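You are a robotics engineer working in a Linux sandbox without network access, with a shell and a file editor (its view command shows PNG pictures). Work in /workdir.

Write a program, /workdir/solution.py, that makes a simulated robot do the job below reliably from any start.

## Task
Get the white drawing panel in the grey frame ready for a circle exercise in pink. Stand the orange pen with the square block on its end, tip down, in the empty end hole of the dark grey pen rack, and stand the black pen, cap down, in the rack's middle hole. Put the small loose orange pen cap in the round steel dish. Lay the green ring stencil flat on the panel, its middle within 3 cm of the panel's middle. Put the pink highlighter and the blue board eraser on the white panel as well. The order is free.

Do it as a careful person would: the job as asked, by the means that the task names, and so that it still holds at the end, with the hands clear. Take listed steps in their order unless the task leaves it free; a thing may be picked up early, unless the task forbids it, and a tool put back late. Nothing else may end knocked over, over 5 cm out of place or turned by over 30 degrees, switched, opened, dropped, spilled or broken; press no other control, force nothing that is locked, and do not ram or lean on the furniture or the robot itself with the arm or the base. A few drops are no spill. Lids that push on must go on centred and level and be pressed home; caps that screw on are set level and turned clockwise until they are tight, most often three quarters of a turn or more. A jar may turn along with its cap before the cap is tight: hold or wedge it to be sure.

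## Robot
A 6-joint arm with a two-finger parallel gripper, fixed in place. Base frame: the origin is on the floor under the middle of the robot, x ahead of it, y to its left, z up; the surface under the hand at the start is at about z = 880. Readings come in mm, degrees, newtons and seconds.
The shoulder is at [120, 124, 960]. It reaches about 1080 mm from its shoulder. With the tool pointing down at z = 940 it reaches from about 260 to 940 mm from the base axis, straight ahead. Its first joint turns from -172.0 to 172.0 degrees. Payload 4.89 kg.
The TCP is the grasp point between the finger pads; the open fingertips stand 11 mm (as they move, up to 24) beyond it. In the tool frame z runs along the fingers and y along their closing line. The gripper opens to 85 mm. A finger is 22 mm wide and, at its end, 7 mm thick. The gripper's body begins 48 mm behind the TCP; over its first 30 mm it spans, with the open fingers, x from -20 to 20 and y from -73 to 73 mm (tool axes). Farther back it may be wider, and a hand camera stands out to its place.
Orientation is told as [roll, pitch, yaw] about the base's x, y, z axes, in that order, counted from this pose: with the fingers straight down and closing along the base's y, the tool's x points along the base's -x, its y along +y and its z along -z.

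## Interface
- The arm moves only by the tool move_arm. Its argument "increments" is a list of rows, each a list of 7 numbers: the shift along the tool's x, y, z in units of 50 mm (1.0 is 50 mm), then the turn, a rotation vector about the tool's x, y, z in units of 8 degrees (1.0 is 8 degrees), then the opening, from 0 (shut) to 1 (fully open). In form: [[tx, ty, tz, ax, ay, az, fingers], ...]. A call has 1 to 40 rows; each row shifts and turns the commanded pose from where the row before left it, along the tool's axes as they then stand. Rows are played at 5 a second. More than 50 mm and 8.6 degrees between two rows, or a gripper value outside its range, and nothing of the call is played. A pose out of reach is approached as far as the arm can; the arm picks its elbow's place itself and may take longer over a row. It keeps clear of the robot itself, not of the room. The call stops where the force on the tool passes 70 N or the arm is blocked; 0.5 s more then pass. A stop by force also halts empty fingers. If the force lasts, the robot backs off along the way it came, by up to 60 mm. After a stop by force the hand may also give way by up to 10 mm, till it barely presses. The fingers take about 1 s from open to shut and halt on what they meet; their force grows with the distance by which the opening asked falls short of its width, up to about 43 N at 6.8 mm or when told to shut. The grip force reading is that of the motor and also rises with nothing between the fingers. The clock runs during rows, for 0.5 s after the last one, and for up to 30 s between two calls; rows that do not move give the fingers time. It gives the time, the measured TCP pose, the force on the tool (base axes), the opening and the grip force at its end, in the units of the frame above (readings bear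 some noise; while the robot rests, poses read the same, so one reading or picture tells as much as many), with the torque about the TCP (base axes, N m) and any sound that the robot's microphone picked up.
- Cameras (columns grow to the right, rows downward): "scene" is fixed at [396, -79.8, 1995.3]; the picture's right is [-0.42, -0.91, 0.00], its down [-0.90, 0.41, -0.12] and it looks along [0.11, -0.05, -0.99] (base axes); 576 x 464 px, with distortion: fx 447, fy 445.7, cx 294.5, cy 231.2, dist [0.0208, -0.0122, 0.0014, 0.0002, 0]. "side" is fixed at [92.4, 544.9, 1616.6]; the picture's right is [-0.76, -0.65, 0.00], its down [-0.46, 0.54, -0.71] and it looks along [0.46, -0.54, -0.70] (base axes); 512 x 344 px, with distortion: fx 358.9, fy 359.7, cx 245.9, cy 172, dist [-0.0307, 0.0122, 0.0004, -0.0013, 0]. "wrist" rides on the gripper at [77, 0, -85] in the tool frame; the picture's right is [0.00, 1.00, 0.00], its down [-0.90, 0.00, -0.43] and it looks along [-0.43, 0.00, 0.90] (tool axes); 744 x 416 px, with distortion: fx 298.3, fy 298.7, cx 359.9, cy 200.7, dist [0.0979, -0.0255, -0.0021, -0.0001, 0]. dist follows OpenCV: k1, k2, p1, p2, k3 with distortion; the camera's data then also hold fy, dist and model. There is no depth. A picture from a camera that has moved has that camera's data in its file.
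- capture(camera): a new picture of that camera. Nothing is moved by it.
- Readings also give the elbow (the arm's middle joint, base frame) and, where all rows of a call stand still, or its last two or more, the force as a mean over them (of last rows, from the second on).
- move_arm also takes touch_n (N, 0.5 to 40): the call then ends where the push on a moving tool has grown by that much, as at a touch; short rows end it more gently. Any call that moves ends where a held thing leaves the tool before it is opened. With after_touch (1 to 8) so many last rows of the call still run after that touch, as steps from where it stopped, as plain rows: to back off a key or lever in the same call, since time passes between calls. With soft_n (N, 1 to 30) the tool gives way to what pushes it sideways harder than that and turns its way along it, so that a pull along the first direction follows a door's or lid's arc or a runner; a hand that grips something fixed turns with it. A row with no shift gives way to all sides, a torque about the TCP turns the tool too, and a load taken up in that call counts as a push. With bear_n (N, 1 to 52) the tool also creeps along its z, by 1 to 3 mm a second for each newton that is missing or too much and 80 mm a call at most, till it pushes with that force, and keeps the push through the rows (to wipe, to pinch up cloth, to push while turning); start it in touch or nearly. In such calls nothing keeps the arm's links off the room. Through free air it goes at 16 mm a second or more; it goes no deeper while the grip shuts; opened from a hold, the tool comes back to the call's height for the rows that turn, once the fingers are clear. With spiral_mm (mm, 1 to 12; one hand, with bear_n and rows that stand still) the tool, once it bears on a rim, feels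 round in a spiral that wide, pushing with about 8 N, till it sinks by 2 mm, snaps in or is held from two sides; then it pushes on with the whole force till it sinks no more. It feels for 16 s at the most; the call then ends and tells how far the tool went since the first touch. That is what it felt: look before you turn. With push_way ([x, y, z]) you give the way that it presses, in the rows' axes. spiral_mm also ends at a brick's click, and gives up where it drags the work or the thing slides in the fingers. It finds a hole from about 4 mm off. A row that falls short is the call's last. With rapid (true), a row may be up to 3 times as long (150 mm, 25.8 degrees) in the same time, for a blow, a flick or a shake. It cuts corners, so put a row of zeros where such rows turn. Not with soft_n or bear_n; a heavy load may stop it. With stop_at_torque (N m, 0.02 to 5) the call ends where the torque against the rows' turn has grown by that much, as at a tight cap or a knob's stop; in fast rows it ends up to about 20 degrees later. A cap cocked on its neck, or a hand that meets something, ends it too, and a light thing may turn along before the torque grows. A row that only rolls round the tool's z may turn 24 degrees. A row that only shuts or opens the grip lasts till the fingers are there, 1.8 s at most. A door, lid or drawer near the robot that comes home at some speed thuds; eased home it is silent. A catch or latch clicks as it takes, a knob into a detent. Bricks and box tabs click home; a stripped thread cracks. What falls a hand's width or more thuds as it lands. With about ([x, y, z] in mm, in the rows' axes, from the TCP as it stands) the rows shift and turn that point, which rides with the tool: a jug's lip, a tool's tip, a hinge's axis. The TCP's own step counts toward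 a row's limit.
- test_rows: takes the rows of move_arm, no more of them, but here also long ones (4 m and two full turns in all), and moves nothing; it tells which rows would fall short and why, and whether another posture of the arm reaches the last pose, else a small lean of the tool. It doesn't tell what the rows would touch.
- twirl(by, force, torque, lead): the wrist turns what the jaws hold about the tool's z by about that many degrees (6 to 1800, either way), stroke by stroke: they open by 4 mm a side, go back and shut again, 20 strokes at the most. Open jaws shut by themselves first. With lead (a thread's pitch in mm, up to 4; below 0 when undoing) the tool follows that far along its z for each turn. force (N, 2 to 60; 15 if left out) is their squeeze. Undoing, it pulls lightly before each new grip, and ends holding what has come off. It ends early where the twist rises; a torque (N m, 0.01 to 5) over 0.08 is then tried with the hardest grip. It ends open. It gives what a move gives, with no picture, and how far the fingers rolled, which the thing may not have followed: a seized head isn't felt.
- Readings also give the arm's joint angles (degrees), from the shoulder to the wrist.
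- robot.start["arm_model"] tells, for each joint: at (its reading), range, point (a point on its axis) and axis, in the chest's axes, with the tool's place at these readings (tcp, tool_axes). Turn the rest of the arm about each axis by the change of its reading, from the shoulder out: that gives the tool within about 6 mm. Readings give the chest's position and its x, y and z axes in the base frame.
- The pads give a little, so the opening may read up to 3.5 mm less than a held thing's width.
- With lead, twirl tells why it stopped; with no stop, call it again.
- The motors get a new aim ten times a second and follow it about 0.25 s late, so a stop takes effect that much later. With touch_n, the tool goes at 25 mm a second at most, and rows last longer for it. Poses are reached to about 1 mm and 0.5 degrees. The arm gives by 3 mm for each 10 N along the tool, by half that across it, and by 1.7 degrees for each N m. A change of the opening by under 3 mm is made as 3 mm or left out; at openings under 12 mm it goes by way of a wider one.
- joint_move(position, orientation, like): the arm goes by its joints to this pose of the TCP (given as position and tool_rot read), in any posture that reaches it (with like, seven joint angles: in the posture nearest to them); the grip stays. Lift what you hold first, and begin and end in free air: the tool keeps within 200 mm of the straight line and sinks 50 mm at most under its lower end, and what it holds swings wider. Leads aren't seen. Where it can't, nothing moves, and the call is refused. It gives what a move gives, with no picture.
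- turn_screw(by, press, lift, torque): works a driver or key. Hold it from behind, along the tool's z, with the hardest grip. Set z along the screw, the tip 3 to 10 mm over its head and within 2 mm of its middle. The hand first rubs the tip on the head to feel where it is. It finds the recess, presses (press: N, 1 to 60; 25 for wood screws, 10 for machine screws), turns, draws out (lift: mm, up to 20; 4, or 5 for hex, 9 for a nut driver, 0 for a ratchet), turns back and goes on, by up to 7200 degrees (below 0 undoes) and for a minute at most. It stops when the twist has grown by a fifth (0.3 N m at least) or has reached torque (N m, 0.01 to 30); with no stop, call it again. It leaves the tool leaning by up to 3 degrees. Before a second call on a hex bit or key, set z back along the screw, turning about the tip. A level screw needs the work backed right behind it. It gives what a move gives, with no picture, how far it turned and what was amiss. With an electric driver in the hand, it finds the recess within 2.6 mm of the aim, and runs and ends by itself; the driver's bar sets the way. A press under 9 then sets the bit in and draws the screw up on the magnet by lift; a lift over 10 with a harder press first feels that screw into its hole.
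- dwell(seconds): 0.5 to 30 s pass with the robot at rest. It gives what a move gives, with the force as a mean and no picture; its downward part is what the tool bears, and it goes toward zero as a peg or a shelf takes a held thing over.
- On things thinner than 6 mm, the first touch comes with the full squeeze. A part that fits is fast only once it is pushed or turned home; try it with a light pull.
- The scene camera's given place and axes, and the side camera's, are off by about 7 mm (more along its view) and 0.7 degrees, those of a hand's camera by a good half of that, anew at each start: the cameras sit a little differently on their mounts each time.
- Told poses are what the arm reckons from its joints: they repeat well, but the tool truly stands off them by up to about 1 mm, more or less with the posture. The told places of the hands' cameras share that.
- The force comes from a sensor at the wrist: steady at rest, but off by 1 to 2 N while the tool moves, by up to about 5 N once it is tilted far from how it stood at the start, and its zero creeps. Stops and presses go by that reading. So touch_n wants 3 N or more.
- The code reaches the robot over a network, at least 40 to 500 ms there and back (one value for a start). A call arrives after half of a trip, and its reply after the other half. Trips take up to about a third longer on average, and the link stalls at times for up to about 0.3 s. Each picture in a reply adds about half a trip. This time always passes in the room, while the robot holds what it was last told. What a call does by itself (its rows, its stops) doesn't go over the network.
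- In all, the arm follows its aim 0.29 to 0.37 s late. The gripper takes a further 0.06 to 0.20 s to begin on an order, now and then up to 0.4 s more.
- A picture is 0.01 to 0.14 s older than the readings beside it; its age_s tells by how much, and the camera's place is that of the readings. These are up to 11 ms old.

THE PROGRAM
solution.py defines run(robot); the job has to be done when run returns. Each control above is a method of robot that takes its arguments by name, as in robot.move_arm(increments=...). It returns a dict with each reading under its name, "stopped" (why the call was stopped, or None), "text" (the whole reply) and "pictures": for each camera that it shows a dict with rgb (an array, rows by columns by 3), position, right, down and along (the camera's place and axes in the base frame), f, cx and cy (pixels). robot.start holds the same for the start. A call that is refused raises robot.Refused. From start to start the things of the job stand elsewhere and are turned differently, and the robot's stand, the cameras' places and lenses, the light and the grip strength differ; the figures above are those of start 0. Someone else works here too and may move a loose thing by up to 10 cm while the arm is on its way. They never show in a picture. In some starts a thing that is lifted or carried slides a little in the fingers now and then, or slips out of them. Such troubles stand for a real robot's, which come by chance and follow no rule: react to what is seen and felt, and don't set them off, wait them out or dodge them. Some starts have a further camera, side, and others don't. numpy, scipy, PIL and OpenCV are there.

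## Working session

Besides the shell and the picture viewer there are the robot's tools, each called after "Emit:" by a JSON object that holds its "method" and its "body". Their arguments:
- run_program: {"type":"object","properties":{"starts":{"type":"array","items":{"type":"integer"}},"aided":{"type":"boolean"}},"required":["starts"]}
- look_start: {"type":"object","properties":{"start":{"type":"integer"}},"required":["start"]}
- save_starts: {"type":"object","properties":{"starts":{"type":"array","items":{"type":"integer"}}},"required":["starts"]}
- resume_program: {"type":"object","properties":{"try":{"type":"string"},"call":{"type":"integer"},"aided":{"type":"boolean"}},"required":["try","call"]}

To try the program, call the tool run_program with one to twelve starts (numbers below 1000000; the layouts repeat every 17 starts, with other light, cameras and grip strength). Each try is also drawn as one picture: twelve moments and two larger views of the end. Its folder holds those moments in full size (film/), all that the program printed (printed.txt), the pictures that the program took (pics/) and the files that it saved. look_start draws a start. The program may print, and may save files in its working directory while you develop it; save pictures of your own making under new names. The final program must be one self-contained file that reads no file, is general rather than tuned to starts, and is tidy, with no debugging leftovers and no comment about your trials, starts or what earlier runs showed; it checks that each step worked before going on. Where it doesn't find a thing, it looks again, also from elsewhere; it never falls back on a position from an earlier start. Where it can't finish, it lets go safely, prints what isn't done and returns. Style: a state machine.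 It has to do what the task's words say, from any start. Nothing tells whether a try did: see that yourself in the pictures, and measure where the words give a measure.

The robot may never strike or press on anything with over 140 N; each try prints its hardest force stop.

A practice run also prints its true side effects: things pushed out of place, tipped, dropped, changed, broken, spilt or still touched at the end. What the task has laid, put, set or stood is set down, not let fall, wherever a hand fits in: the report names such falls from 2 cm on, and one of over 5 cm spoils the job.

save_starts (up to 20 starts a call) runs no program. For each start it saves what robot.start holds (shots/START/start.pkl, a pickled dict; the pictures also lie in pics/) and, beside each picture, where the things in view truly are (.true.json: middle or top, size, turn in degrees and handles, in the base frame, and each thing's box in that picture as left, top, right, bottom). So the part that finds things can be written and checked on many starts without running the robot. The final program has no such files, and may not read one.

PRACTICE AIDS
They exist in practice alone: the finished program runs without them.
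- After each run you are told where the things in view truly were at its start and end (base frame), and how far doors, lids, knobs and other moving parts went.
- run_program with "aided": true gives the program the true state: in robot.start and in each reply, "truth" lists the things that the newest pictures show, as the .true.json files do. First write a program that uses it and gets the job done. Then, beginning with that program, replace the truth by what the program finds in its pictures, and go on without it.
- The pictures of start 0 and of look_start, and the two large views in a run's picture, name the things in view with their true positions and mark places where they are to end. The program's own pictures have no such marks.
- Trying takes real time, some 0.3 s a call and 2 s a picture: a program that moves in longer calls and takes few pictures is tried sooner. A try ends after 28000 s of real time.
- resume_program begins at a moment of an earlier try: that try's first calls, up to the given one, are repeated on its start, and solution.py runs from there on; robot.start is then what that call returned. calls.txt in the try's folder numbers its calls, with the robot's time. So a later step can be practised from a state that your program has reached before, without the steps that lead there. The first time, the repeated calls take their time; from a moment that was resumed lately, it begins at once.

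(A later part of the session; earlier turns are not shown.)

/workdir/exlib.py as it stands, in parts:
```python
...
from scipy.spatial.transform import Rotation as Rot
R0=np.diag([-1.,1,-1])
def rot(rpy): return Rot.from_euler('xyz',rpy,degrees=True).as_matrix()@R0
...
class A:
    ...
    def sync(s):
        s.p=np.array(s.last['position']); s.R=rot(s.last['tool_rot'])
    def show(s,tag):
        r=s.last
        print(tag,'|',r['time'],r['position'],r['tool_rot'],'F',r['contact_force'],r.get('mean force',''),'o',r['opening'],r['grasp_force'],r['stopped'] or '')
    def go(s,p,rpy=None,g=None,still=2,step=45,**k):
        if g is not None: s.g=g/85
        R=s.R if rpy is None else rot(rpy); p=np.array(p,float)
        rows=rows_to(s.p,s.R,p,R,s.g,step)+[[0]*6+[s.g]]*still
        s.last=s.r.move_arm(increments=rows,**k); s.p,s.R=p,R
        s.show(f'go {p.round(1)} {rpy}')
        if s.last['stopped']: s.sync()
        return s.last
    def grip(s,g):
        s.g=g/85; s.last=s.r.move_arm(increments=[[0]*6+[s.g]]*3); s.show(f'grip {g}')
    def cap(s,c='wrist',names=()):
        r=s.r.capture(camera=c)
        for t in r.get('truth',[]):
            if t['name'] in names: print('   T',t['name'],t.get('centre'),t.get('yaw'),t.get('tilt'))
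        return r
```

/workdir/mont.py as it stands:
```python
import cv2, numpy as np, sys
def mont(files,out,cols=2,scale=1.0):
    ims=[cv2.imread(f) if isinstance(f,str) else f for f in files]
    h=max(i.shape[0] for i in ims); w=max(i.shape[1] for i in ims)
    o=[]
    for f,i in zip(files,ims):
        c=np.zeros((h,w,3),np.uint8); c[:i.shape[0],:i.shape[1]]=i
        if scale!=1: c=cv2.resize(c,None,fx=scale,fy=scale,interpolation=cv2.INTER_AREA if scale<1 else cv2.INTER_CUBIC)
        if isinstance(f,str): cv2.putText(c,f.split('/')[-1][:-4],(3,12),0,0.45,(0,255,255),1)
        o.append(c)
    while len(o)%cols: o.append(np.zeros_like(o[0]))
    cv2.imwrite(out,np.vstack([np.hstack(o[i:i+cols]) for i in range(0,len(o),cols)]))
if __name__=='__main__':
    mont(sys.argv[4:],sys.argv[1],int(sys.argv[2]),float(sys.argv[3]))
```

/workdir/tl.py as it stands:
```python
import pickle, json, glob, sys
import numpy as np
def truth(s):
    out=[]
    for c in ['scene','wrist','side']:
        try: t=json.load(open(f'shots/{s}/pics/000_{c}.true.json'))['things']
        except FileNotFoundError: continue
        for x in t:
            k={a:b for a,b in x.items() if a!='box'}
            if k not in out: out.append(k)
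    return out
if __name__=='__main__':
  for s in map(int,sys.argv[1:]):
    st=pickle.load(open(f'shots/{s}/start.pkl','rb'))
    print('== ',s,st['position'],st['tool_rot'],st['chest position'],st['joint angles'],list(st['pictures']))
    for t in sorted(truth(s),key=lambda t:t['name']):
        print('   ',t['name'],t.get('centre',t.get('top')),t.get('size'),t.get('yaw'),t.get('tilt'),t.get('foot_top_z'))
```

View /workdir/v/a.png

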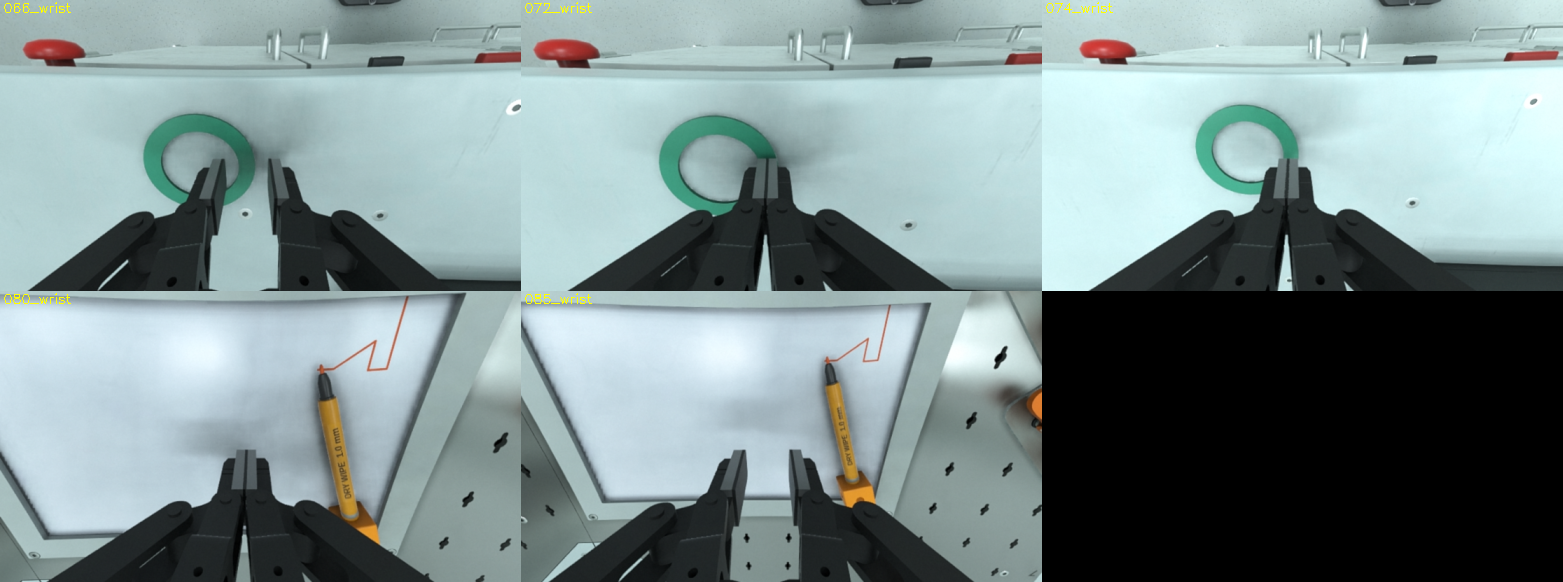

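```bash
cd /workdir; python3 - <<'E'
s=open('exlib.py').read()
s=s.replace("R0=np.diag","LOG=open('log.txt','w')\ndef print(*a):\n    LOG.write(' '.join(map(str,a))+'\\n'); LOG.flush()\nR0=np.diag",1)
s=s.replace("r['stopped'] or '')","(r['stopped'] or '')[:60])").replace("r.get('mean force',''),","'M',r['moment'],")
s=s.replace("        if g is not None: s.g=g/85\n","        if g is not None: s.g=g/85\n        s.sync()\n")
open('exlib.py','w').write(s)
E
cat exlib.py > solution.py; cat >> solution.py <<'E'
def run(robot):
    a=A(robot)
    N=['circle stencil']
    a.go([397,-478+30.5,1100],[0,0,0],g=24); a.go([397,-478+30.5,912],[0,0,0])
    a.go([397,-478+30.5,880],still=0,step=2,touch_n=4)
    a.grip(0); a.cap(names=N); a.go(a.p+[0,0,30],step=10); a.cap(names=N)
    a.go([397,-478,1100]); a.go([798,44,1100]); a.go([798,104,925]); a.cap(names=N)
    a.go([798,104,890],still=0,step=2,touch_n=4); a.grip(24); a.go(a.p+[0,0,60]); a.cap(names=N)
    N=['worn pen','pen cap']
    a.go([798,104,1100]); a.go([480,-22,1100],[0,45,0],g=30)
    # contact corner at x=455
    R=rot([0,45,0]); corner=R@np.array([-11,0,24.])
    a.go(np.array([455,-22,920])-corner,[0,45,0]); a.cap(names=N)
    a.go(np.array([455,-22,888])-corner,[0,45,0]); a.go(np.array([455,-22,870])-corner,still=0,step=2,touch_n=4)
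    a.grip(0); a.cap(names=N); p0=a.last['position']
    tip=R.T@(np.array([355.5,-22.5,886])-p0); print('tip',tip)
    a.go(a.p+[0,0,30],step=10); a.cap(names=N)
    a.go([480,-22,1120]); R=rot([0,-45,0]); a.go([440,-22,1180],[0,-45,0]); a.cap(names=N)
    a.go(np.array([540,-250,1060])-R@tip,[0,-45,0]); a.cap(names=N)
    a.go(np.array([540,-250,958])-R@tip,[0,-45,0]); a.cap(names=N)
    a.go(np.array([540,-250,875])-R@tip,[0,-45,0],still=0,step=4,touch_n=4); a.cap(names=N)
    a.grip(24); a.cap(names=N); a.go(a.p-R[:,2]*70); a.cap(names=N); a.cap('side')
E
```

```text
(no output)
```

Emit:
{"method": "run_program", "body": {"starts": [0], "aided": true}}

```text
start 0: the program crashed; ended at 21 s after 12 calls; force stops 0; side effects: stencil was dropped, not set down; circle stencil was let fall 18 cm into its place; picture: runs/004_start0/film.png
truly, at the start (base frame, mm): pen middle [809.0, 167.0, 894.0], turned 107.0 degrees; pen rack first hole top [540.0, -166.0, 886.0], turned -90.0 degrees; worn pen middle [432.0, -22.0, 886.0], turned -90.0 degrees; pen cap middle [540.0, 69.0, 893.0], turned -90.0 degrees; steel parts dish middle [440.0, 237.0, 901.0], turned -44.0 degrees; circle stencil middle [397.0, -478.0, 881.0], turned 43.0 degrees; white drawing panel top [798.0, 74.0, 885.0], turned -90.0 degrees; highlighter middle [857.0, -358.0, 888.0], turned 56.0 degrees; board eraser middle [674.0, -170.0, 894.0], turned 165.0 degrees; pen middle [540.0, -208.0, 961.0], turned -86.0 degrees; pen middle [540.0, -292.0, 961.0], turned -88.0 degrees; pen rack middle [540.0, -250.0, 914.0], turned -90.0 degrees; pen middle [540.0, -334.0, 961.0], turned -93.0 degrees; pen cap middle [369.0, -23.0, 885.0], turned -90.0 degrees; white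 drawing panel middle [798.0, 67.0, 884.0], turned -90.0 degrees; drawing frame middle [800.0, 75.0, 883.0], turned -90.0 degrees
truly, at the end (base frame, mm): pen middle [809.0, 167.0, 894.0], turned 107.0 degrees; pen rack first hole top [540.0, -166.0, 886.0], turned -90.0 degrees; worn pen middle [432.0, -22.0, 886.0], turned -90.0 degrees; pen cap middle [540.0, 69.0, 893.0], turned -90.0 degrees; steel parts dish middle [440.0, 237.0, 901.0], turned -44.0 degrees; circle stencil middle [712.0, -26.0, 891.0], turned -108.0 degrees; white drawing panel top [798.0, 74.0, 885.0], turned -90.0 degrees; highlighter middle [857.0, -358.0, 888.0], turned 56.0 degrees; board eraser middle [674.0, -170.0, 894.0], turned 165.0 degrees; white drawing panel middle [798.0, 67.0, 884.0], turned -90.0 degrees; drawing frame middle [800.0, 75.0, 883.0], turned -90.0 degrees; wavy front clamp lever middle [691.0, 265.0, 894.0], turned to -0.0 degrees (shut 0.0, open 90.0); wavy contour stand middle [719.0, 296.0, 1019.0], turned -135.0 degrees; spiral front clamp lever middle [791.0, 315.0, 894.0], turned to -0.0 degrees (shut 0.0, open 90.0); wavy rear clamp lever middle [741.0, 315.0, 894.0], turned to -0.0 degrees (shut 0.0, open 90.0); spiral contour stand middle [819.0, 346.0, 1029.0], turned -135.0 degrees
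truly, parts that move: light knob turns from 0 (shut) to 90 (open) degrees: 90 at the start, 90 to 90 on the way, 90 at the end; emergency stop slides from 0 (shut) to 8 (open) mm: 0 at the start, 0 to 0 on the way, 0 at the end; main switch turns from 0 (shut) to 90 (open) degrees: 90 at the start, 90 to 90 on the way, 90 at the end; wavy front clamp lever turns from 0 (shut) to 90 (open) degrees: -0 at the start, -0 to -0 on the way, -0 at the end; spiral front clamp lever turns from 0 (shut) to 90 (open) degrees: -0 at the start, -0 to -0 on the way, -0 at the end; wavy rear clamp lever turns from 0 (shut) to 90 (open) degrees: -0 at the start, -0 to -0 on the way, -0 at the end
Traceback (most recent call last):
  File "solution.py", line 47, in run
    a.go([798,104,890],still=0,step=2,touch_n=4); a.grip(24); a.go(a.p+[0,0,60]); a.cap(names=N)
    ~~~~^^^^^^^^^^^^^^^^^^^^^^^^^^^^^^^^^^^^^^^^
  File "solution.py", line 29, in go
    s.last=s.r.move_arm(increments=rows,**k); s.p,s.R=p,R
           ~~~~~~~~~~~~^^^^^^^^^^^^^^^^^^^^^
Refused: the rows must be a list of 1 to 40 entries
```

```bash
cd /workdir; d=$(ls -d runs/* | tail -1); cat $d/log.txt | cut -c1-200 | grep -v '540.0, 69.0'; python3 mont.py v/a.png 3 0.7 $(ls $d/pics/*wrist.png | tail -n +2) $(ls $d/pics/*side.png | tail -1)
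```

```text
go [ 397.  -447.5 1100. ] [0, 0, 0] | 3.4 [397.4, -447.6, 1099.8] [0.0, 0.0, 0.0] F [0.0, 0.0, 0.6] M [0.0, 0.0, -0.01] o 24.4 0.0 
go [ 397.  -447.5  912. ] [0, 0, 0] | 5.7 [396.7, -447.8, 912.3] [0.0, 0.0, 0.0] F [-0.1, -0.2, 0.4] M [0.02, 0.0, 0.01] o 24.4 0.1 
go [ 397.  -447.5  880. ] None | 7.8 [396.8, -447.9, 904.3] [0.0, 0.0, 0.0] F [-0.1, 0.2, 1.2] M [-0.03, 0.01, 0.0] o 24.4 0.1 stopped in row 7: the force on the tool changed by as much a
grip 0 | 9.7 [396.8, -447.9, 904.8] [-0.1, 0.0, 0.0] F [0.2, 0.2, 2.3] M [-0.02, 0.04, 0.01] o 13.3 42.3 
   T circle stencil [397.0, -477.0, 881.0] 43.0 0
go [ 396.8 -447.9  934.3] None | 12.1 [396.8, -447.9, 933.4] [0.0, 0.0, 0.0] F [0.0, 0.3, 0.1] M [-0.04, 0.01, -0.03] o 13.3 42.8 
   T circle stencil [397.0, -477.0, 910.0] 43.0 0
go [ 397. -478. 1100.] None | 14.6 [396.7, -477.7, 1100.4] [0.0, 0.0, 0.0] F [-0.1, 0.0, 0.3] M [0.01, 0.0, -0.01] o 13.3 42.6 
go [ 798.   44. 1100.] None | 18.9 [798.9, 44.8, 1100.1] [0.0, -0.1, 0.0] F [-0.1, -0.1, 0.5] M [0.01, 0.0, -0.03] o 13.3 43.3 
go [798. 104. 925.] None | 20.0 [798.2, 62.1, 1048.7] [-0.1, 0.0, 0.0] F [0.1, -0.4, 0.7] M [0.05, 0.03, -0.02] o 0.0 31.6 stopped in row 2: the held thing left the tool; the commande
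   T circle stencil [712.0, -26.0, 891.0] -108.0 0
```

View /workdir/v/a.png

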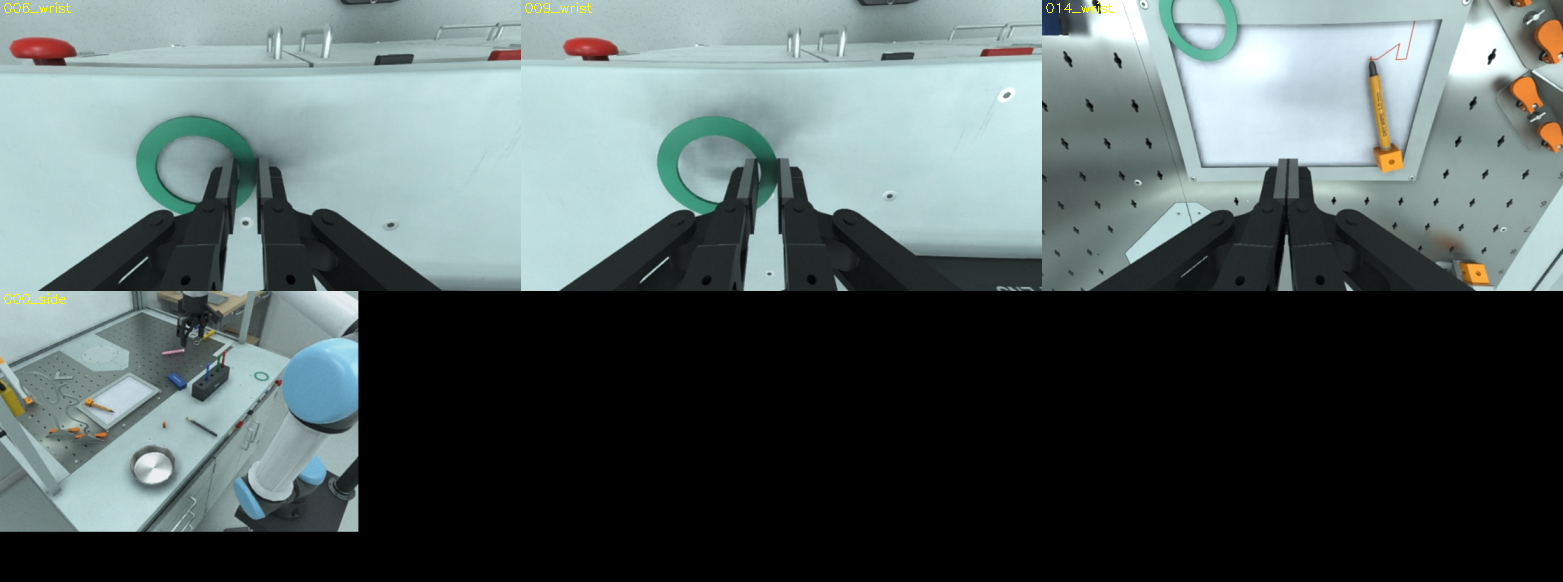

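```bash
cd /workdir; python3 - <<'E'
s=open('exlib.py').read()
s=s.replace("        s.last=s.r.move_arm(increments=rows,**k); s.p,s.R=p,R","        s.last=s.r.move_arm(increments=rows[:40],**k); s.p,s.R=p,R")
s=s.replace("        return r\n","        return r\n    def where(s,name):\n        return [t for t in s.cap(names=[name])['truth'] if t['name']==name][0]\n")
open('exlib.py','w').write(s)
E
cat exlib.py > solution.py; cat >> solution.py <<'E'
def run(robot):
    a=A(robot)
    N=['circle stencil']
    a.go([397,-478+30.5,1100],[0,0,0],g=24)
    for off,go,gc in ((30.5,24,0),(30.5,24,11),(0,80,0),(0,80,69)):
        print('=== ',off,go,gc)
        c=np.array(a.where('circle stencil')['centre'])
        z=912 if off else 900
        a.go([c[0],c[1]+off,z],[0,0,0],g=go)
        a.go([c[0],c[1]+off,880],still=0,step=2,touch_n=4)
        a.grip(gc); a.go(a.p+[0,0,15],step=10); a.cap(names=N)
        for i in range(6):
            a.go(a.p+[0,(-90 if i%2==0 else 90),0],still=8)
            if a.last['stopped']: break
        a.cap(names=N)
        a.go(a.p+[0,0,-25],still=0,step=2,touch_n=4); a.grip(go); a.go(a.p+[0,0,60])
    N=['worn pen','pen cap']
    a.go([397,-478,1100]); a.go([480,-22,1100],[0,45,0],g=30)
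    R=rot([0,45,0]); corner=R@np.array([-11,0,24.])
    a.go(np.array([455,-22,920])-corner,[0,45,0]); a.cap(names=N)
    a.go(np.array([455,-22,888])-corner,[0,45,0]); a.go(np.array([455,-22,870])-corner,still=0,step=2,touch_n=4)
    a.grip(0); a.cap(names=N); p0=a.last['position']
    tip=R.T@(np.array([355.5,-22.5,886])-p0); print('tip',tip)
    a.go(a.p+[0,0,30],step=10); a.cap(names=N)
    a.go([480,-22,1000]); R=rot([0,-45,0]); a.go([440,-22,1080],[0,-45,0]); a.cap(names=N)
    a.go(np.array([440,-250,958])-R@tip,[0,-45,0]); a.cap(names=N)
    a.go(np.array([540,-250,958])-R@tip,[0,-45,0]); a.cap(names=N)
    a.go(np.array([540,-250,875])-R@tip,[0,-45,0],still=0,step=4,touch_n=4); a.cap(names=N)
    a.grip(24); a.go(a.p-R[:,2]*70); a.cap(names=N); a.cap('side')
E
```

```text
(no output)
```

Emit:
{"method": "run_program", "body": {"starts": [0], "aided": true}}

```text
start 0: the program ran to its end; ended at 153 s after 82 calls; force stops 0; side effects: none; picture: runs/005_start0/film.png
truly, at the start (base frame, mm): pen middle [809.0, 167.0, 894.0], turned 107.0 degrees; pen rack first hole top [540.0, -166.0, 886.0], turned -90.0 degrees; worn pen middle [432.0, -22.0, 886.0], turned -90.0 degrees; pen cap middle [540.0, 69.0, 893.0], turned -90.0 degrees; steel parts dish middle [440.0, 237.0, 901.0], turned -44.0 degrees; circle stencil middle [397.0, -478.0, 881.0], turned 43.0 degrees; white drawing panel top [798.0, 74.0, 885.0], turned -90.0 degrees; highlighter middle [857.0, -358.0, 888.0], turned 56.0 degrees; board eraser middle [674.0, -170.0, 894.0], turned 165.0 degrees; pen middle [540.0, -208.0, 961.0], turned -86.0 degrees; pen middle [540.0, -292.0, 961.0], turned -88.0 degrees; pen rack middle [540.0, -250.0, 914.0], turned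 -90.0 degrees; pen middle [540.0, -334.0, 961.0], turned -93.0 degrees; pen cap middle [369.0, -23.0, 885.0], turned -90.0 degrees; white drawing panel middle [798.0, 67.0, 884.0], turned -90.0 degrees; drawing frame middle [800.0, 75.0, 883.0], turned -90.0 degrees
truly, at the end (base frame, mm): pen middle [809.0, 167.0, 894.0], turned 107.0 degrees; pen rack first hole top [540.0, -166.0, 886.0], turned -90.0 degrees; worn pen middle [541.0, -250.0, 961.0], turned -69.0 degrees; pen rack third hole top [540.0, -250.0, 886.0], turned -90.0 degrees; pen cap middle [540.0, 69.0, 893.0], turned -90.0 degrees; steel parts dish middle [440.0, 237.0, 901.0], turned -44.0 degrees; circle stencil middle [394.0, -651.0, 881.0], turned 41.0 degrees; white drawing panel top [798.0, 74.0, 885.0], turned -90.0 degrees; highlighter middle [857.0, -358.0, 888.0], turned 56.0 degrees; board eraser middle [674.0, -170.0, 894.0], turned 165.0 degrees; pen middle [540.0, -208.0, 961.0], turned -86.0 degrees; pen middle [540.0, -292.0, 961.0], turned -88.0 degrees; pen middle [540.0, -334.0, 961.0], turned -93.0 degrees; pen rack middle [540.0, -250.0, 914.0], turned -90.0 degrees; main switch middle [356.0, -220.0, 785.0], turned to 90.0 degrees (shut 0.0, open 90.0); light knob middle [355.0, -320.0, 785.0], turned to 90.0 degrees (shut 0.0, open 90.0)
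truly, parts that move: light knob turns from 0 (shut) to 90 (open) degrees: 90 at the start, 90 to 90 on the way, 90 at the end; emergency stop slides from 0 (shut) to 8 (open) mm: 0 at the start, 0 to 0 on the way, 0 at the end; main switch turns from 0 (shut) to 90 (open) degrees: 90 at the start, 90 to 90 on the way, 90 at the end
```

```bash
cd /workdir; d=$(ls -d runs/* | tail -1); cat $d/log.txt | sed -e 's/M \[[^]]*\]//' -e 's/^go [^|]*|/go/' | cut -c1-140 | grep -v '540.0, 69.0'; python3 mont.py v/a.png 3 0.7 $(ls $d/pics/*wrist.png | tail -n 8) $(ls $d/pics/*side.png | tail -1)
```

```text
go 3.4 [397.4, -447.6, 1099.8] [0.0, 0.0, 0.0] F [0.0, 0.0, 0.6]  o 24.4 0.0 
===  30.5 24 0
   T circle stencil [397.0, -478.0, 881.0] 43.0 0
go 6.1 [397.0, -448.0, 912.1] [0.0, 0.0, 0.0] F [-0.1, 0.2, 0.6]  o 24.4 0.1 
go 8.3 [396.9, -447.9, 904.2] [0.0, 0.0, 0.0] F [-0.2, 0.2, 1.1]  o 24.4 0.1 stopped in row 7: the force on the tool changed by as much a
grip 0 | 10.2 [397.0, -447.9, 904.7] [0.0, 0.0, 0.0] F [-0.1, 0.3, 2.5]  o 13.3 42.3 
go 12.0 [397.0, -447.9, 918.7] [0.0, 0.0, 0.0] F [0.2, 0.2, 0.3]  o 13.3 42.8 
   T circle stencil [397.0, -477.0, 895.0] 43.0 0
go 15.5 [396.9, -537.8, 918.7] [0.0, 0.0, 0.0] F [0.1, 0.2, 0.5]  o 13.3 42.6 
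go 18.4 [396.5, -448.1, 919.4] [0.0, 0.0, 0.0] F [0.0, 0.1, 0.3]  o 13.3 43.3 
go 21.3 [397.1, -537.5, 918.7] [0.0, 0.0, 0.0] F [-0.1, 0.1, 0.6]  o 13.3 42.6 
go 24.2 [396.8, -448.2, 919.5] [0.0, 0.0, 0.0] F [-0.3, -0.2, 0.4]  o 13.3 43.3 
go 27.1 [396.9, -537.9, 919.8] [0.0, 0.0, 0.0] F [0.2, -0.1, 0.1]  o 13.3 42.9 
go 30.2 [396.8, -447.7, 919.0] [0.0, 0.0, 0.0] F [-0.1, 0.1, 0.1]  o 13.3 42.1 
   T circle stencil [397.0, -477.0, 895.0] 43.0 0
go 33.5 [396.5, -447.6, 906.5] [-0.1, 0.0, 0.0] F [-0.6, 0.7, 6.1]  o 0.0 32.8 stopped in row 10: the force on the tool changed by as much 
grip 24 | 35.8 [396.5, -447.6, 906.5] [0.0, 0.0, 0.0] F [0.3, 0.5, 0.2]  o 24.1 0.0 
go 37.5 [397.1, -447.8, 964.7] [0.0, 0.0, 0.0] F [0.1, 0.1, 0.1]  o 24.1 0.1 
===  30.5 24 11
   T circle stencil [395.0, -480.0, 881.0] 41.0 0
go 39.7 [394.6, -449.3, 912.3] [0.0, 0.0, 0.0] F [-0.2, 0.7, 0.3]  o 24.1 0.0 
go 41.8 [394.5, -449.4, 904.2] [0.0, 0.0, 0.0] F [0.5, 0.3, 0.9]  o 24.1 0.1 stopped in row 7: the force on the tool changed by as much a
grip 11 | 43.9 [394.5, -449.3, 904.6] [0.0, -0.1, 0.0] F [0.4, -0.2, 1.5]  o 13.3 13.9 
go 45.6 [394.7, -449.3, 919.1] [0.0, -0.1, 0.0] F [0.2, 0.1, 0.2]  o 13.3 13.8 
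   T circle stencil [395.0, -479.0, 896.0] 40.0 0
go 48.0 [394.8, -540.0, 918.8] [0.1, 0.0, 0.1] F [0.4, -0.3, 0.3]  o 10.7 0.5 stopped in row 7: the held thing left the tool; the commande
   T circle stencil [393.0, -561.0, 881.0] 43.0 0
go 50.9 [394.8, -539.7, 906.8] [0.1, 0.0, 0.1] F [0.4, 0.0, 1.2]  o 10.4 0.1 stopped in row 8: the force on the tool changed by as much a
grip 24 | 52.8 [394.8, -539.7, 906.8] [0.1, 0.0, 0.1] F [0.1, 0.0, 0.4]  o 23.5 0.0 
go 54.5 [394.9, -539.5, 966.8] [0.1, 0.0, 0.1] F [0.0, -0.1, 0.0]  o 23.5 0.0 
===  0 80 0
   T circle stencil [393.0, -561.0, 881.0] 43.0 0
go 56.6 [392.7, -561.3, 900.2] [-0.2, -0.1, 0.0] F [0.5, 0.1, 0.6]  o 80.3 0.1 
go 58.9 [392.8, -561.4, 893.2] [-0.1, -0.1, 0.1] F [0.0, -0.6, 1.8]  o 80.3 0.2 stopped in row 7: the force on the tool changed by as much a
grip 0 | 60.8 [392.8, -561.4, 896.6] [-0.1, -0.1, 0.0] F [-0.2, 1.1, 7.0]  o 71.9 40.2 
go 62.5 [392.8, -561.3, 904.4] [0.0, -0.1, 0.0] F [-0.2, -0.1, 0.3]  o 71.9 40.5 
   T circle stencil [394.0, -562.0, 889.0] 43.0 0
go 66.0 [392.7, -651.1, 908.5] [0.0, -0.1, 0.0] F [0.0, 0.1, 0.3]  o 71.9 40.4 
go 68.9 [392.8, -561.3, 907.8] [0.0, -0.1, 0.0] F [0.1, -0.6, 0.3]  o 71.9 40.1 
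go 72.0 [392.8, -651.0, 907.9] [0.0, -0.1, 0.0] F [-0.1, 0.6, 0.4]  o 71.9 40.1 
go 74.9 [392.9, -561.6, 908.2] [0.0, -0.1, 0.0] F [0.1, -0.2, 0.6]  o 71.9 40.5 
go 76.5 [393.1, -651.5, 908.9] [-0.1, -0.1, 0.0] F [0.2, -0.4, 1.0]  o 58.3 1.6 stopped in row 6: the held thing left the tool; the commande
   T circle stencil [394.0, -658.0, 881.0] 43.0 0
go 78.8 [392.8, -651.8, 904.2] [0.0, -0.1, 0.0] F [0.3, -0.3, 1.3]  o 0.0 31.2 stopped in row 5: the force on the tool changed by as much a
grip 80 | 81.3 [392.9, -651.6, 904.4] [-0.2, -0.1, 0.1] F [0.2, 0.3, 0.3]  o 80.3 0.0 
go 83.0 [393.0, -651.2, 963.9] [-0.2, -0.1, 0.1] F [0.1, 0.0, 0.4]  o 80.3 0.2 
===  0 80 69
   T circle stencil [393.0, -652.0, 881.0] 42.0 0
go 85.1 [392.7, -652.7, 900.0] [0.0, 0.0, 0.1] F [0.2, 0.1, 0.9]  o 80.3 0.0 
go 87.2 [393.2, -652.2, 893.1] [0.0, 0.0, 0.1] F [0.3, -0.5, 1.1]  o 80.3 0.3 stopped in row 7: the force on the tool changed by as much a
grip 69 | 90.0 [393.1, -651.9, 896.2] [0.0, 0.0, 0.1] F [0.2, 0.7, 6.8]  o 71.9 20.7 
go 91.7 [392.8, -652.8, 904.1] [0.0, 0.0, 0.1] F [0.4, 0.3, 0.5]  o 71.9 20.1 
   T circle stencil [392.0, -653.0, 889.0] 42.0 0
go 95.0 [393.4, -741.4, 908.7] [0.0, 0.0, 0.1] F [0.0, -0.2, 0.0]  o 71.9 20.8 
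go 97.9 [393.1, -652.5, 907.9] [0.0, 0.0, 0.1] F [0.2, -0.2, 0.7]  o 71.9 20.3 
go 100.8 [392.9, -742.5, 908.1] [0.0, 0.0, 0.1] F [0.4, 0.1, 0.4]  o 71.9 20.2 
go 103.9 [393.7, -652.2, 908.0] [0.0, 0.0, 0.1] F [0.0, -0.1, 0.2]  o 71.9 20.5 
go 107.0 [392.8, -741.7, 908.1] [0.0, 0.0, 0.1] F [0.3, 0.3, 0.5]  o 71.9 20.4 
go 108.4 [394.0, -652.3, 908.7] [-0.1, 0.1, 0.1] F [0.2, -0.5, 1.0]  o 66.7 0.0 stopped in row 5: the held thing left the tool; the commande
   T circle stencil [394.0, -651.0, 881.0] 41.0 0
go 111.2 [394.1, -652.5, 899.0] [0.2, 0.1, 0.0] F [-0.1, -0.5, 1.5]  o 69.3 0.3 stopped in row 8: the force on the tool changed by as much a
grip 80 | 113.0 [394.1, -652.4, 899.1] [0.2, 0.1, 0.0] F [-0.2, -0.1, 0.4]  o 80.0 0.1 
go 114.7 [394.0, -652.6, 958.5] [0.0, 0.1, 0.0] F [-0.2, 0.2, 0.3]  o 80.0 0.1 
go 117.0 [397.0, -477.4, 1099.5] [0.0, 0.1, 0.0] F [0.2, -0.4, 0.7]  o 80.0 0.0 
go 120.5 [479.3, -22.2, 1100.4] [-0.1, 44.8, -0.2] F [-0.2, -0.8, -0.6]  o 30.4 0.1 
go 122.6 [464.0, -22.0, 945.0] [0.0, 45.0, 0.3] F [-0.1, -0.8, -0.6]  o 30.4 0.0 
   T worn pen [432.0, -22.0, 886.0] -90.0 90
   T pen cap [369.0, -23.0, 885.0] -90.0 90
go 124.5 [463.8, -21.9, 912.8] [0.0, 45.0, -0.2] F [-0.4, -0.8, -0.6]  o 30.4 0.0 
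go 126.7 [464.4, -21.9, 904.7] [0.0, 45.0, -0.2] F [-0.5, -1.2, 0.6]  o 30.4 0.1 stopped in row 7: the force on the tool changed by as much 
grip 0 | 128.8 [464.5, -22.1, 905.0] [0.0, 45.0, -0.2] F [-0.5, -0.8, 2.0]  o 11.3 42.4 
   T worn pen [431.0, -22.0, 886.0] -90.0 90
   T pen cap [369.0, -23.0, 885.0] -90.0 90
tip [63.63961031 -0.4        90.50966799]
go 131.1 [464.1, -22.0, 934.4] [0.2, 45.3, 0.0] F [-0.4, -1.3, -1.1]  o 11.3 42.9 
   T worn pen [431.0, -22.0, 915.0] -90.0 90
   T pen cap [369.0, -23.0, 915.0] -90.0 90
go 133.4 [479.6, -21.2, 1000.1] [0.2, 45.3, 0.0] F [-0.6, -1.4, -1.3]  o 11.3 42.0 
go 137.3 [440.7, -22.3, 1079.6] [-0.1, -45.0, 0.3] F [0.6, 0.4, 1.0]  o 11.3 43.2 
   T worn pen [460.0, -22.0, 1047.0] -69.0 180
   T pen cap [460.0, -23.0, 985.0] -69.0 180
go 140.3 [419.4, -250.0, 1066.9] [-0.2, -45.0, -0.1] F [0.4, 0.4, 1.8]  o 11.3 43.0 
   T worn pen [439.0, -250.0, 1034.0] -69.0 180
   T pen cap [439.0, -251.0, 972.0] -69.0 180
go 142.6 [521.5, -249.4, 1067.2] [0.4, -45.2, -0.4] F [0.3, 0.3, 1.6]  o 11.3 43.0 
   T worn pen [541.0, -249.0, 1034.0] -69.0 180
   T pen cap [541.0, -250.0, 972.0] -69.0 180
go 148.0 [521.9, -249.6, 994.7] [-0.3, -45.0, 0.1] F [0.1, -0.1, 2.9]  o 11.3 43.0 stopped in row 21: the force on the tool changed by as mu
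   T worn pen [541.0, -250.0, 961.0] -69.0 179
   T pen cap [541.0, -251.0, 899.0] -69.0 179
grip 24 | 150.3 [521.9, -249.5, 994.7] [-0.2, -45.0, 0.1] F [0.2, -0.1, 1.8]  o 23.5 0.1 
go 152.0 [472.2, -249.4, 1043.4] [-0.2, -45.0, 0.1] F [0.7, 0.3, 1.6]  o 23.5 0.1 
   T worn pen [541.0, -250.0, 961.0] -69.0 180
   T pen cap [541.0, -251.0, 899.0] -69.0 180
```

View /workdir/v/a.png

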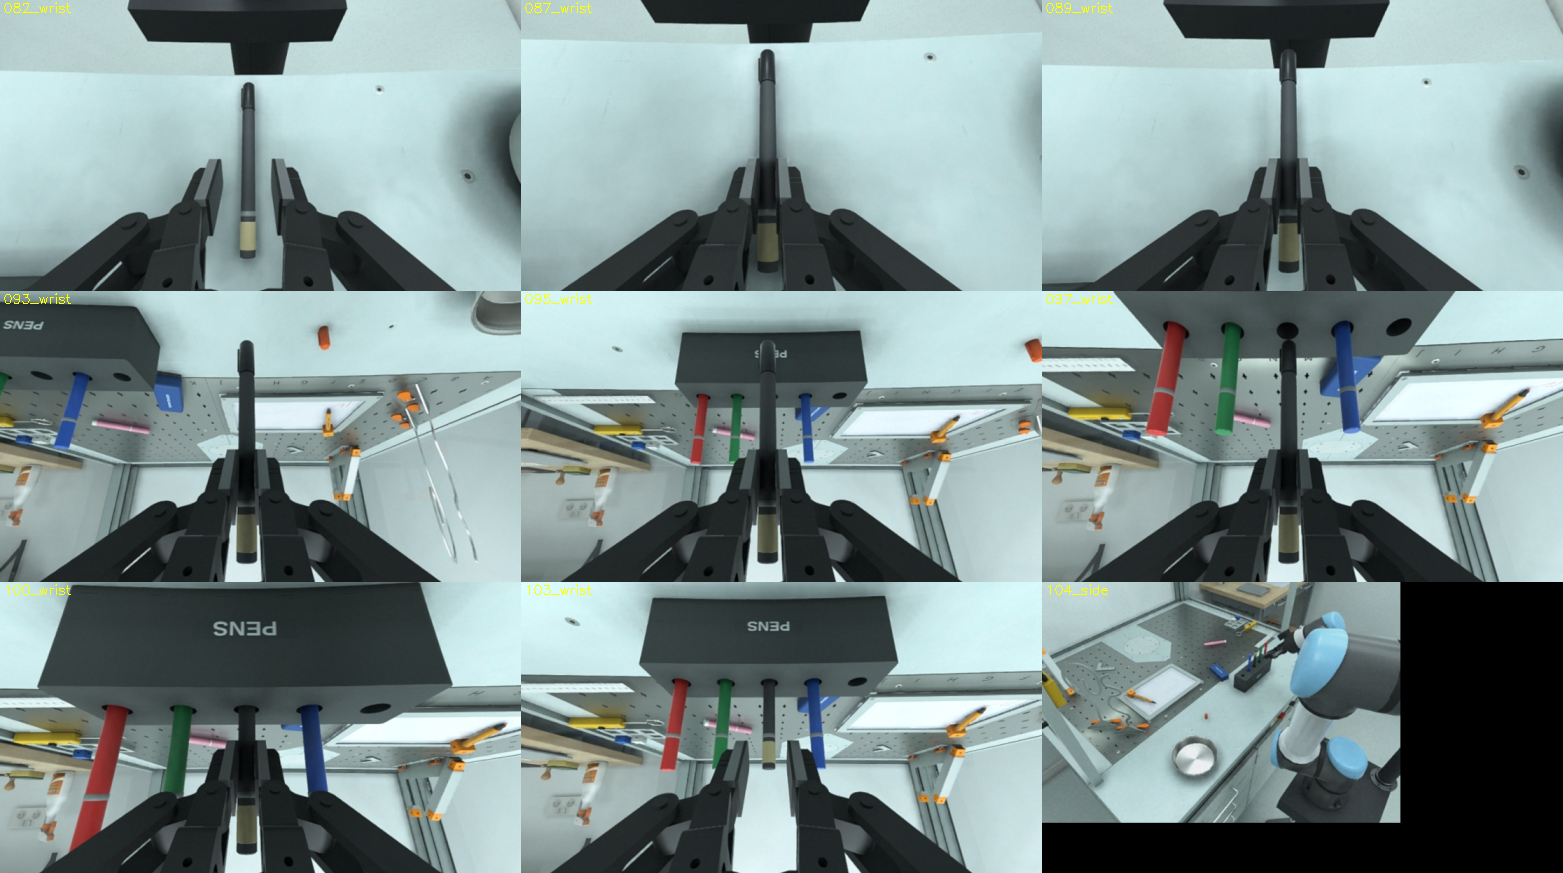

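```bash
cd /workdir; ls runs/005_start0/pics | head -12; cat > vis.py <<'E'
import numpy as np, cv2, json, pickle
from tl import truth
def load(path):
    p=json.load(open(path[:-4]+'.json'))
    for k in ('position','right','down','along','dist'): p[k]=np.array(p[k],float)
    p['rgb']=cv2.imread(path)[:,:,::-1].copy(); return p
def project(p,P):
    d=P-p['position']; z=d@p['along']; x=d@p['right']/z; y=d@p['down']/z
    k1,k2,p1,p2,k3=p['dist']; r=x*x+y*y; g=1+r*(k1+r*(k2+r*k3))
    return np.stack([p['cx']+p['f']*(x*g+2*p1*x*y+p2*(r+2*x*x)),p['cy']+p['fy']*(y*g+p1*(r+2*y*y)+2*p2*x*y)],-1)
def bench(s):
    t=[t for t in truth(s) if t['name']=='white drawing panel' and 'top' in t][0]
    a=np.radians(t['yaw']+90); R=np.array([[np.cos(a),-np.sin(a),0],[np.sin(a),np.cos(a),0],[0,0,1]])
    return np.array([*t['top'][:2],0]),R
E
python3 - <<'E'
from vis import *
ims=[]
X,Y=np.meshgrid(np.arange(-560,500,1.5),np.arange(560,-900,-1.5))
for s in range(17):
    c,R=bench(s); p=load(f'shots/{s}/pics/000_scene.png')
    P=np.stack([X,Y,X*0+880],-1)@R.T+c
    uv=project(p,P).astype(np.float32)
    im=cv2.remap(p['rgb'].astype(np.float32),uv[...,0],uv[...,1],1,borderValue=(np.nan,)*3)
    ims.append(im)
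    print(s,'base in bench frame',(-c@R)[:2].round())
m=np.nan_to_num(np.nanmedian(ims,0)).astype(np.uint8)[:,:,::-1].copy()
for x in range(-500,500,100):
    u=int((x+560)/1.5); cv2.line(m,(u,0),(u,m.shape[0]),(0,0,255),1) if x%200==0 else None; cv2.putText(m,str(x),(u,12),0,0.4,(0,0,0))
for y in range(-800,560,100):
    v=int((560-y)/1.5); cv2.line(m,(0,v),(m.shape[1],v),(0,0,255),1) if y%200==0 else None; cv2.putText(m,str(y),(0,v),0,0.4,(0,0,0))
cv2.imwrite('v/a.png',m)
for t in truth(15):
    if 'stand' in t['name']: print(t)
E
```

```text
000_scene.json
000_scene.png
000_side.json
000_side.png
000_wrist.json
000_wrist.png
002_wrist.json
002_wrist.png
009_wrist.json
009_wrist.png
019_wrist.json
019_wrist.png
0 base in bench frame [-798.  -74.]
1 base in bench frame [-798.  -24.]
2 base in bench frame [-848.  -74.]
3 base in bench frame [-748.  -74.]
4 base in bench frame [-798.  -74.]
5 base in bench frame [-798.  -74.]
6 base in bench frame [-849.  -24.]
7 base in bench frame [-747.  -74.]
8 base in bench frame [-798.  -74.]
9 base in bench frame [-848.  -74.]
10 base in bench frame [-748.  -74.]
11 base in bench frame [-798. -124.]
12 base in bench frame [-798.  -24.]
13 base in bench frame [-798.  -74.]
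14 base in bench frame [-848. -124.]
15 base in bench frame [-748.  -24.]
16 base in bench frame [-748.  -74.]
{'name': 'wavy contour stand', 'centre': [669.0, 246.0, 1019.0], 'size': [116.0, 39.0, 285.0], 'yaw': -135.0, 'tilt': 0, 'foot_top_z': [876.0, 1161.0]}
{'name': 'spiral contour stand', 'centre': [769.0, 296.0, 1029.0], 'size': [116.0, 39.0, 306.0], 'yaw': -135.0, 'tilt': 0, 'foot_top_z': [876.0, 1182.0]}<stdin>:11: RuntimeWarning: All-NaN slice encountered
```

View /workdir/v/a.png

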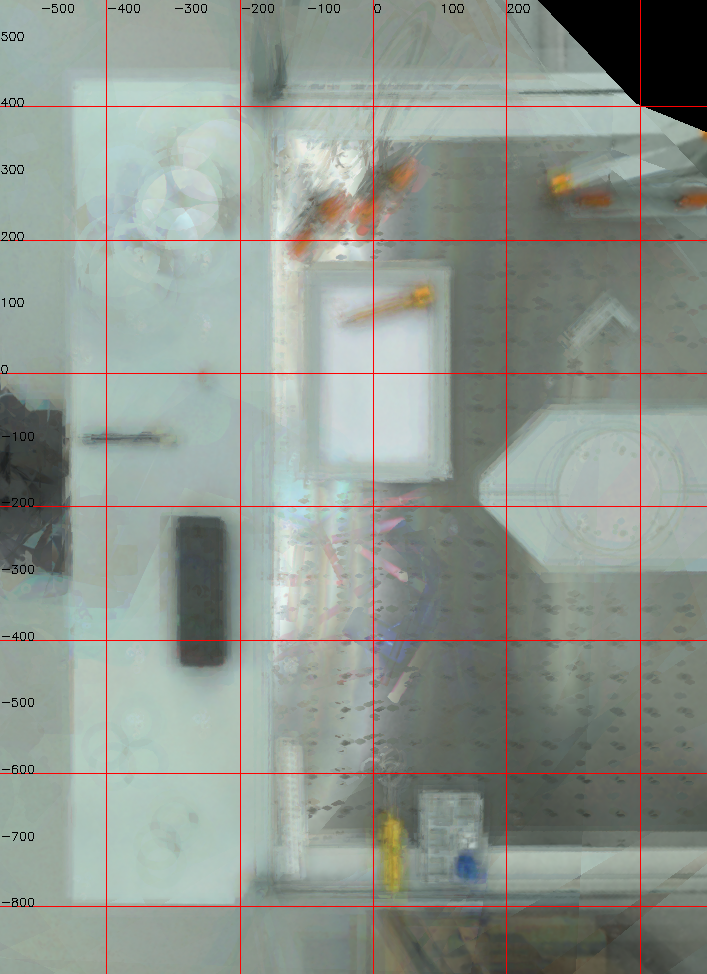

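Emit:
{"method": "save_starts", "body": {"starts": [100,101,102,103,104,105,106,107,108,109,110,111,112,113,114,115,116,117,118,119]}}

```text
shots/100: start.pkl, pics/000_scene.true.json, pics/000_wrist.true.json, pics/000_side.true.json
shots/101: start.pkl, pics/000_scene.true.json, pics/000_wrist.true.json, pics/000_side.true.json
shots/102: start.pkl, pics/000_scene.true.json, pics/000_wrist.true.json, pics/000_side.true.json
shots/103: start.pkl, pics/000_scene.true.json, pics/000_wrist.true.json, pics/000_side.true.json
shots/104: start.pkl, pics/000_scene.true.json, pics/000_wrist.true.json, pics/000_side.true.json
shots/105: start.pkl, pics/000_scene.true.json, pics/000_wrist.true.json, pics/000_side.true.json
shots/106: start.pkl, pics/000_scene.true.json, pics/000_wrist.true.json, pics/000_side.true.json
shots/107: start.pkl, pics/000_scene.true.json, pics/000_wrist.true.json, pics/000_side.true.json
shots/108: start.pkl, pics/000_scene.true.json, pics/000_wrist.true.json, pics/000_side.true.json
shots/109: start.pkl, pics/000_scene.true.json, pics/000_wrist.true.json, pics/000_side.true.json
shots/110: start.pkl, pics/000_scene.true.json, pics/000_wrist.true.json, pics/000_side.true.json
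shots/111: start.pkl, pics/000_scene.true.json, pics/000_wrist.true.json, pics/000_side.true.json
shots/112: start.pkl, pics/000_scene.true.json, pics/000_wrist.true.json, pics/000_side.true.json
shots/113: start.pkl, pics/000_scene.true.json, pics/000_wrist.true.json, pics/000_side.true.json
shots/114: start.pkl, pics/000_scene.true.json, pics/000_wrist.true.json, pics/000_side.true.json
shots/115: start.pkl, pics/000_scene.true.json, pics/000_wrist.true.json, pics/000_side.true.json
shots/116: start.pkl, pics/000_scene.true.json, pics/000_wrist.true.json, pics/000_side.true.json
shots/117: start.pkl, pics/000_scene.true.json, pics/000_wrist.true.json, pics/000_side.true.json
shots/118: start.pkl, pics/000_scene.true.json, pics/000_wrist.true.json, pics/000_side.true.json
shots/119: start.pkl, pics/000_scene.true.json, pics/000_wrist.true.json, pics/000_side.true.json
```

Emit:
{"method": "save_starts", "body": {"starts": [120,121,122,123,124,125,126,127,128,129,130,131,132,133,134,135,136,137,138,139]}}

```text
shots/120: start.pkl, pics/000_scene.true.json, pics/000_wrist.true.json, pics/000_side.true.json
shots/121: start.pkl, pics/000_scene.true.json, pics/000_wrist.true.json, pics/000_side.true.json
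shots/122: start.pkl, pics/000_scene.true.json, pics/000_wrist.true.json, pics/000_side.true.json
shots/123: start.pkl, pics/000_scene.true.json, pics/000_wrist.true.json, pics/000_side.true.json
shots/124: start.pkl, pics/000_scene.true.json, pics/000_wrist.true.json, pics/000_side.true.json
shots/125: start.pkl, pics/000_scene.true.json, pics/000_wrist.true.json, pics/000_side.true.json
shots/126: start.pkl, pics/000_scene.true.json, pics/000_wrist.true.json, pics/000_side.true.json
shots/127: start.pkl, pics/000_scene.true.json, pics/000_wrist.true.json, pics/000_side.true.json
shots/128: start.pkl, pics/000_scene.true.json, pics/000_wrist.true.json, pics/000_side.true.json
shots/129: start.pkl, pics/000_scene.true.json, pics/000_wrist.true.json, pics/000_side.true.json
shots/130: start.pkl, pics/000_scene.true.json, pics/000_wrist.true.json, pics/000_side.true.json
shots/131: start.pkl, pics/000_scene.true.json, pics/000_wrist.true.json, pics/000_side.true.json
shots/132: start.pkl, pics/000_scene.true.json, pics/000_wrist.true.json, pics/000_side.true.json
shots/133: start.pkl, pics/000_scene.true.json, pics/000_wrist.true.json, pics/000_side.true.json
shots/134: start.pkl, pics/000_scene.true.json, pics/000_wrist.true.json, pics/000_side.true.json
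shots/135: start.pkl, pics/000_scene.true.json, pics/000_wrist.true.json, pics/000_side.true.json
shots/136: start.pkl, pics/000_scene.true.json, pics/000_wrist.true.json, pics/000_side.true.json
shots/137: start.pkl, pics/000_scene.true.json, pics/000_wrist.true.json, pics/000_side.true.json
shots/138: start.pkl, pics/000_scene.true.json, pics/000_wrist.true.json, pics/000_side.true.json
shots/139: start.pkl, pics/000_scene.true.json, pics/000_wrist.true.json, pics/000_side.true.json
```

```bash
cd /workdir; cat >> vis.py <<'E'
import os
ALL=sorted(int(s) for s in os.listdir('shots'))
def things(s):
    o={}
    for t in truth(s):
        n=t['name']
        if 'size' not in t: continue
        k={'board eraser':'eraser','circle stencil':'ring','highlighter':'highlighter','steel parts dish':'dish','worn pen':'black pen','pen rack':'rack'}.get(n)
        if n=='pen' and t['size'][0]>20: k='orange pen'
        if n=='pen cap' and t['tilt']<45: k='cap'
        if n=='white drawing panel' and 'top' in t: k='panel'
        if k: o[k]=(np.array(t.get('centre',t.get('top'))),t['yaw'])
    c,R=bench(s)
    o.setdefault('rack',(c+R@[-258,-324,914],o['panel'][1]))
    return o
E
python3 - <<'E'
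from vis import *
def ray(p,u,v):
    n=cv2.undistortPoints(np.array([[[u,v]]],float),np.array([[p['f'],0,p['cx']],[0,p['fy'],p['cy']],[0,0,1]]),p['dist'])[0,0]
    d=p['along']+n[0]*p['right']+n[1]*p['down']; return d/np.linalg.norm(d)
A=np.zeros((3,3));b=np.zeros(3)
for s,cam,u,v in [(1,'scene',549,38),(6,'scene',555,48),(13,'scene',62,42),(16,'scene',124,26),(2,'side',116,24),(3,'side',153,22),(4,'side',420,290)]:
    p=load(f'shots/{s}/pics/000_{cam}.png'); c,R=bench(s); o=(p['position']-c)@R; d=ray(p,u,v)@R
    M=np.eye(3)-np.outer(d,d); A+=M; b+=M@o
print('guard',np.linalg.solve(A,b))
# check layout repetition and make strips of ortho crops
for s in ALL:
    if s>=17:
        a,b=things(s),things(s%17)
        d=max(np.abs(a[k][0]-b[k][0]).max() for k in a if k in b)
        if d>1.5: print(s,'differs',d)
rows=[]
for s in ALL[17:37]:
    p=load(f'shots/{s}/pics/000_scene.png'); T=things(s); row=[]
    for k in ['dish','ring','eraser','highlighter','black pen','orange pen','cap','rack']:
        c=T[k][0] if k in T else np.array([0,0,0.])
        X,Y=np.meshgrid(np.arange(-120,120,3.),np.arange(120,-120,-3.))
        uv=project(p,np.stack([X,Y,X*0],-1)+c).astype(np.float32)
        row.append(cv2.remap(p['rgb'],uv[...,0],uv[...,1],1))
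    rows.append(np.vstack(row))
cv2.imwrite('v/a.png',np.hstack(rows)[:,:,::-1])
E
```

```text
guard [-151.3613597   401.05034007 1240.56484695]
```

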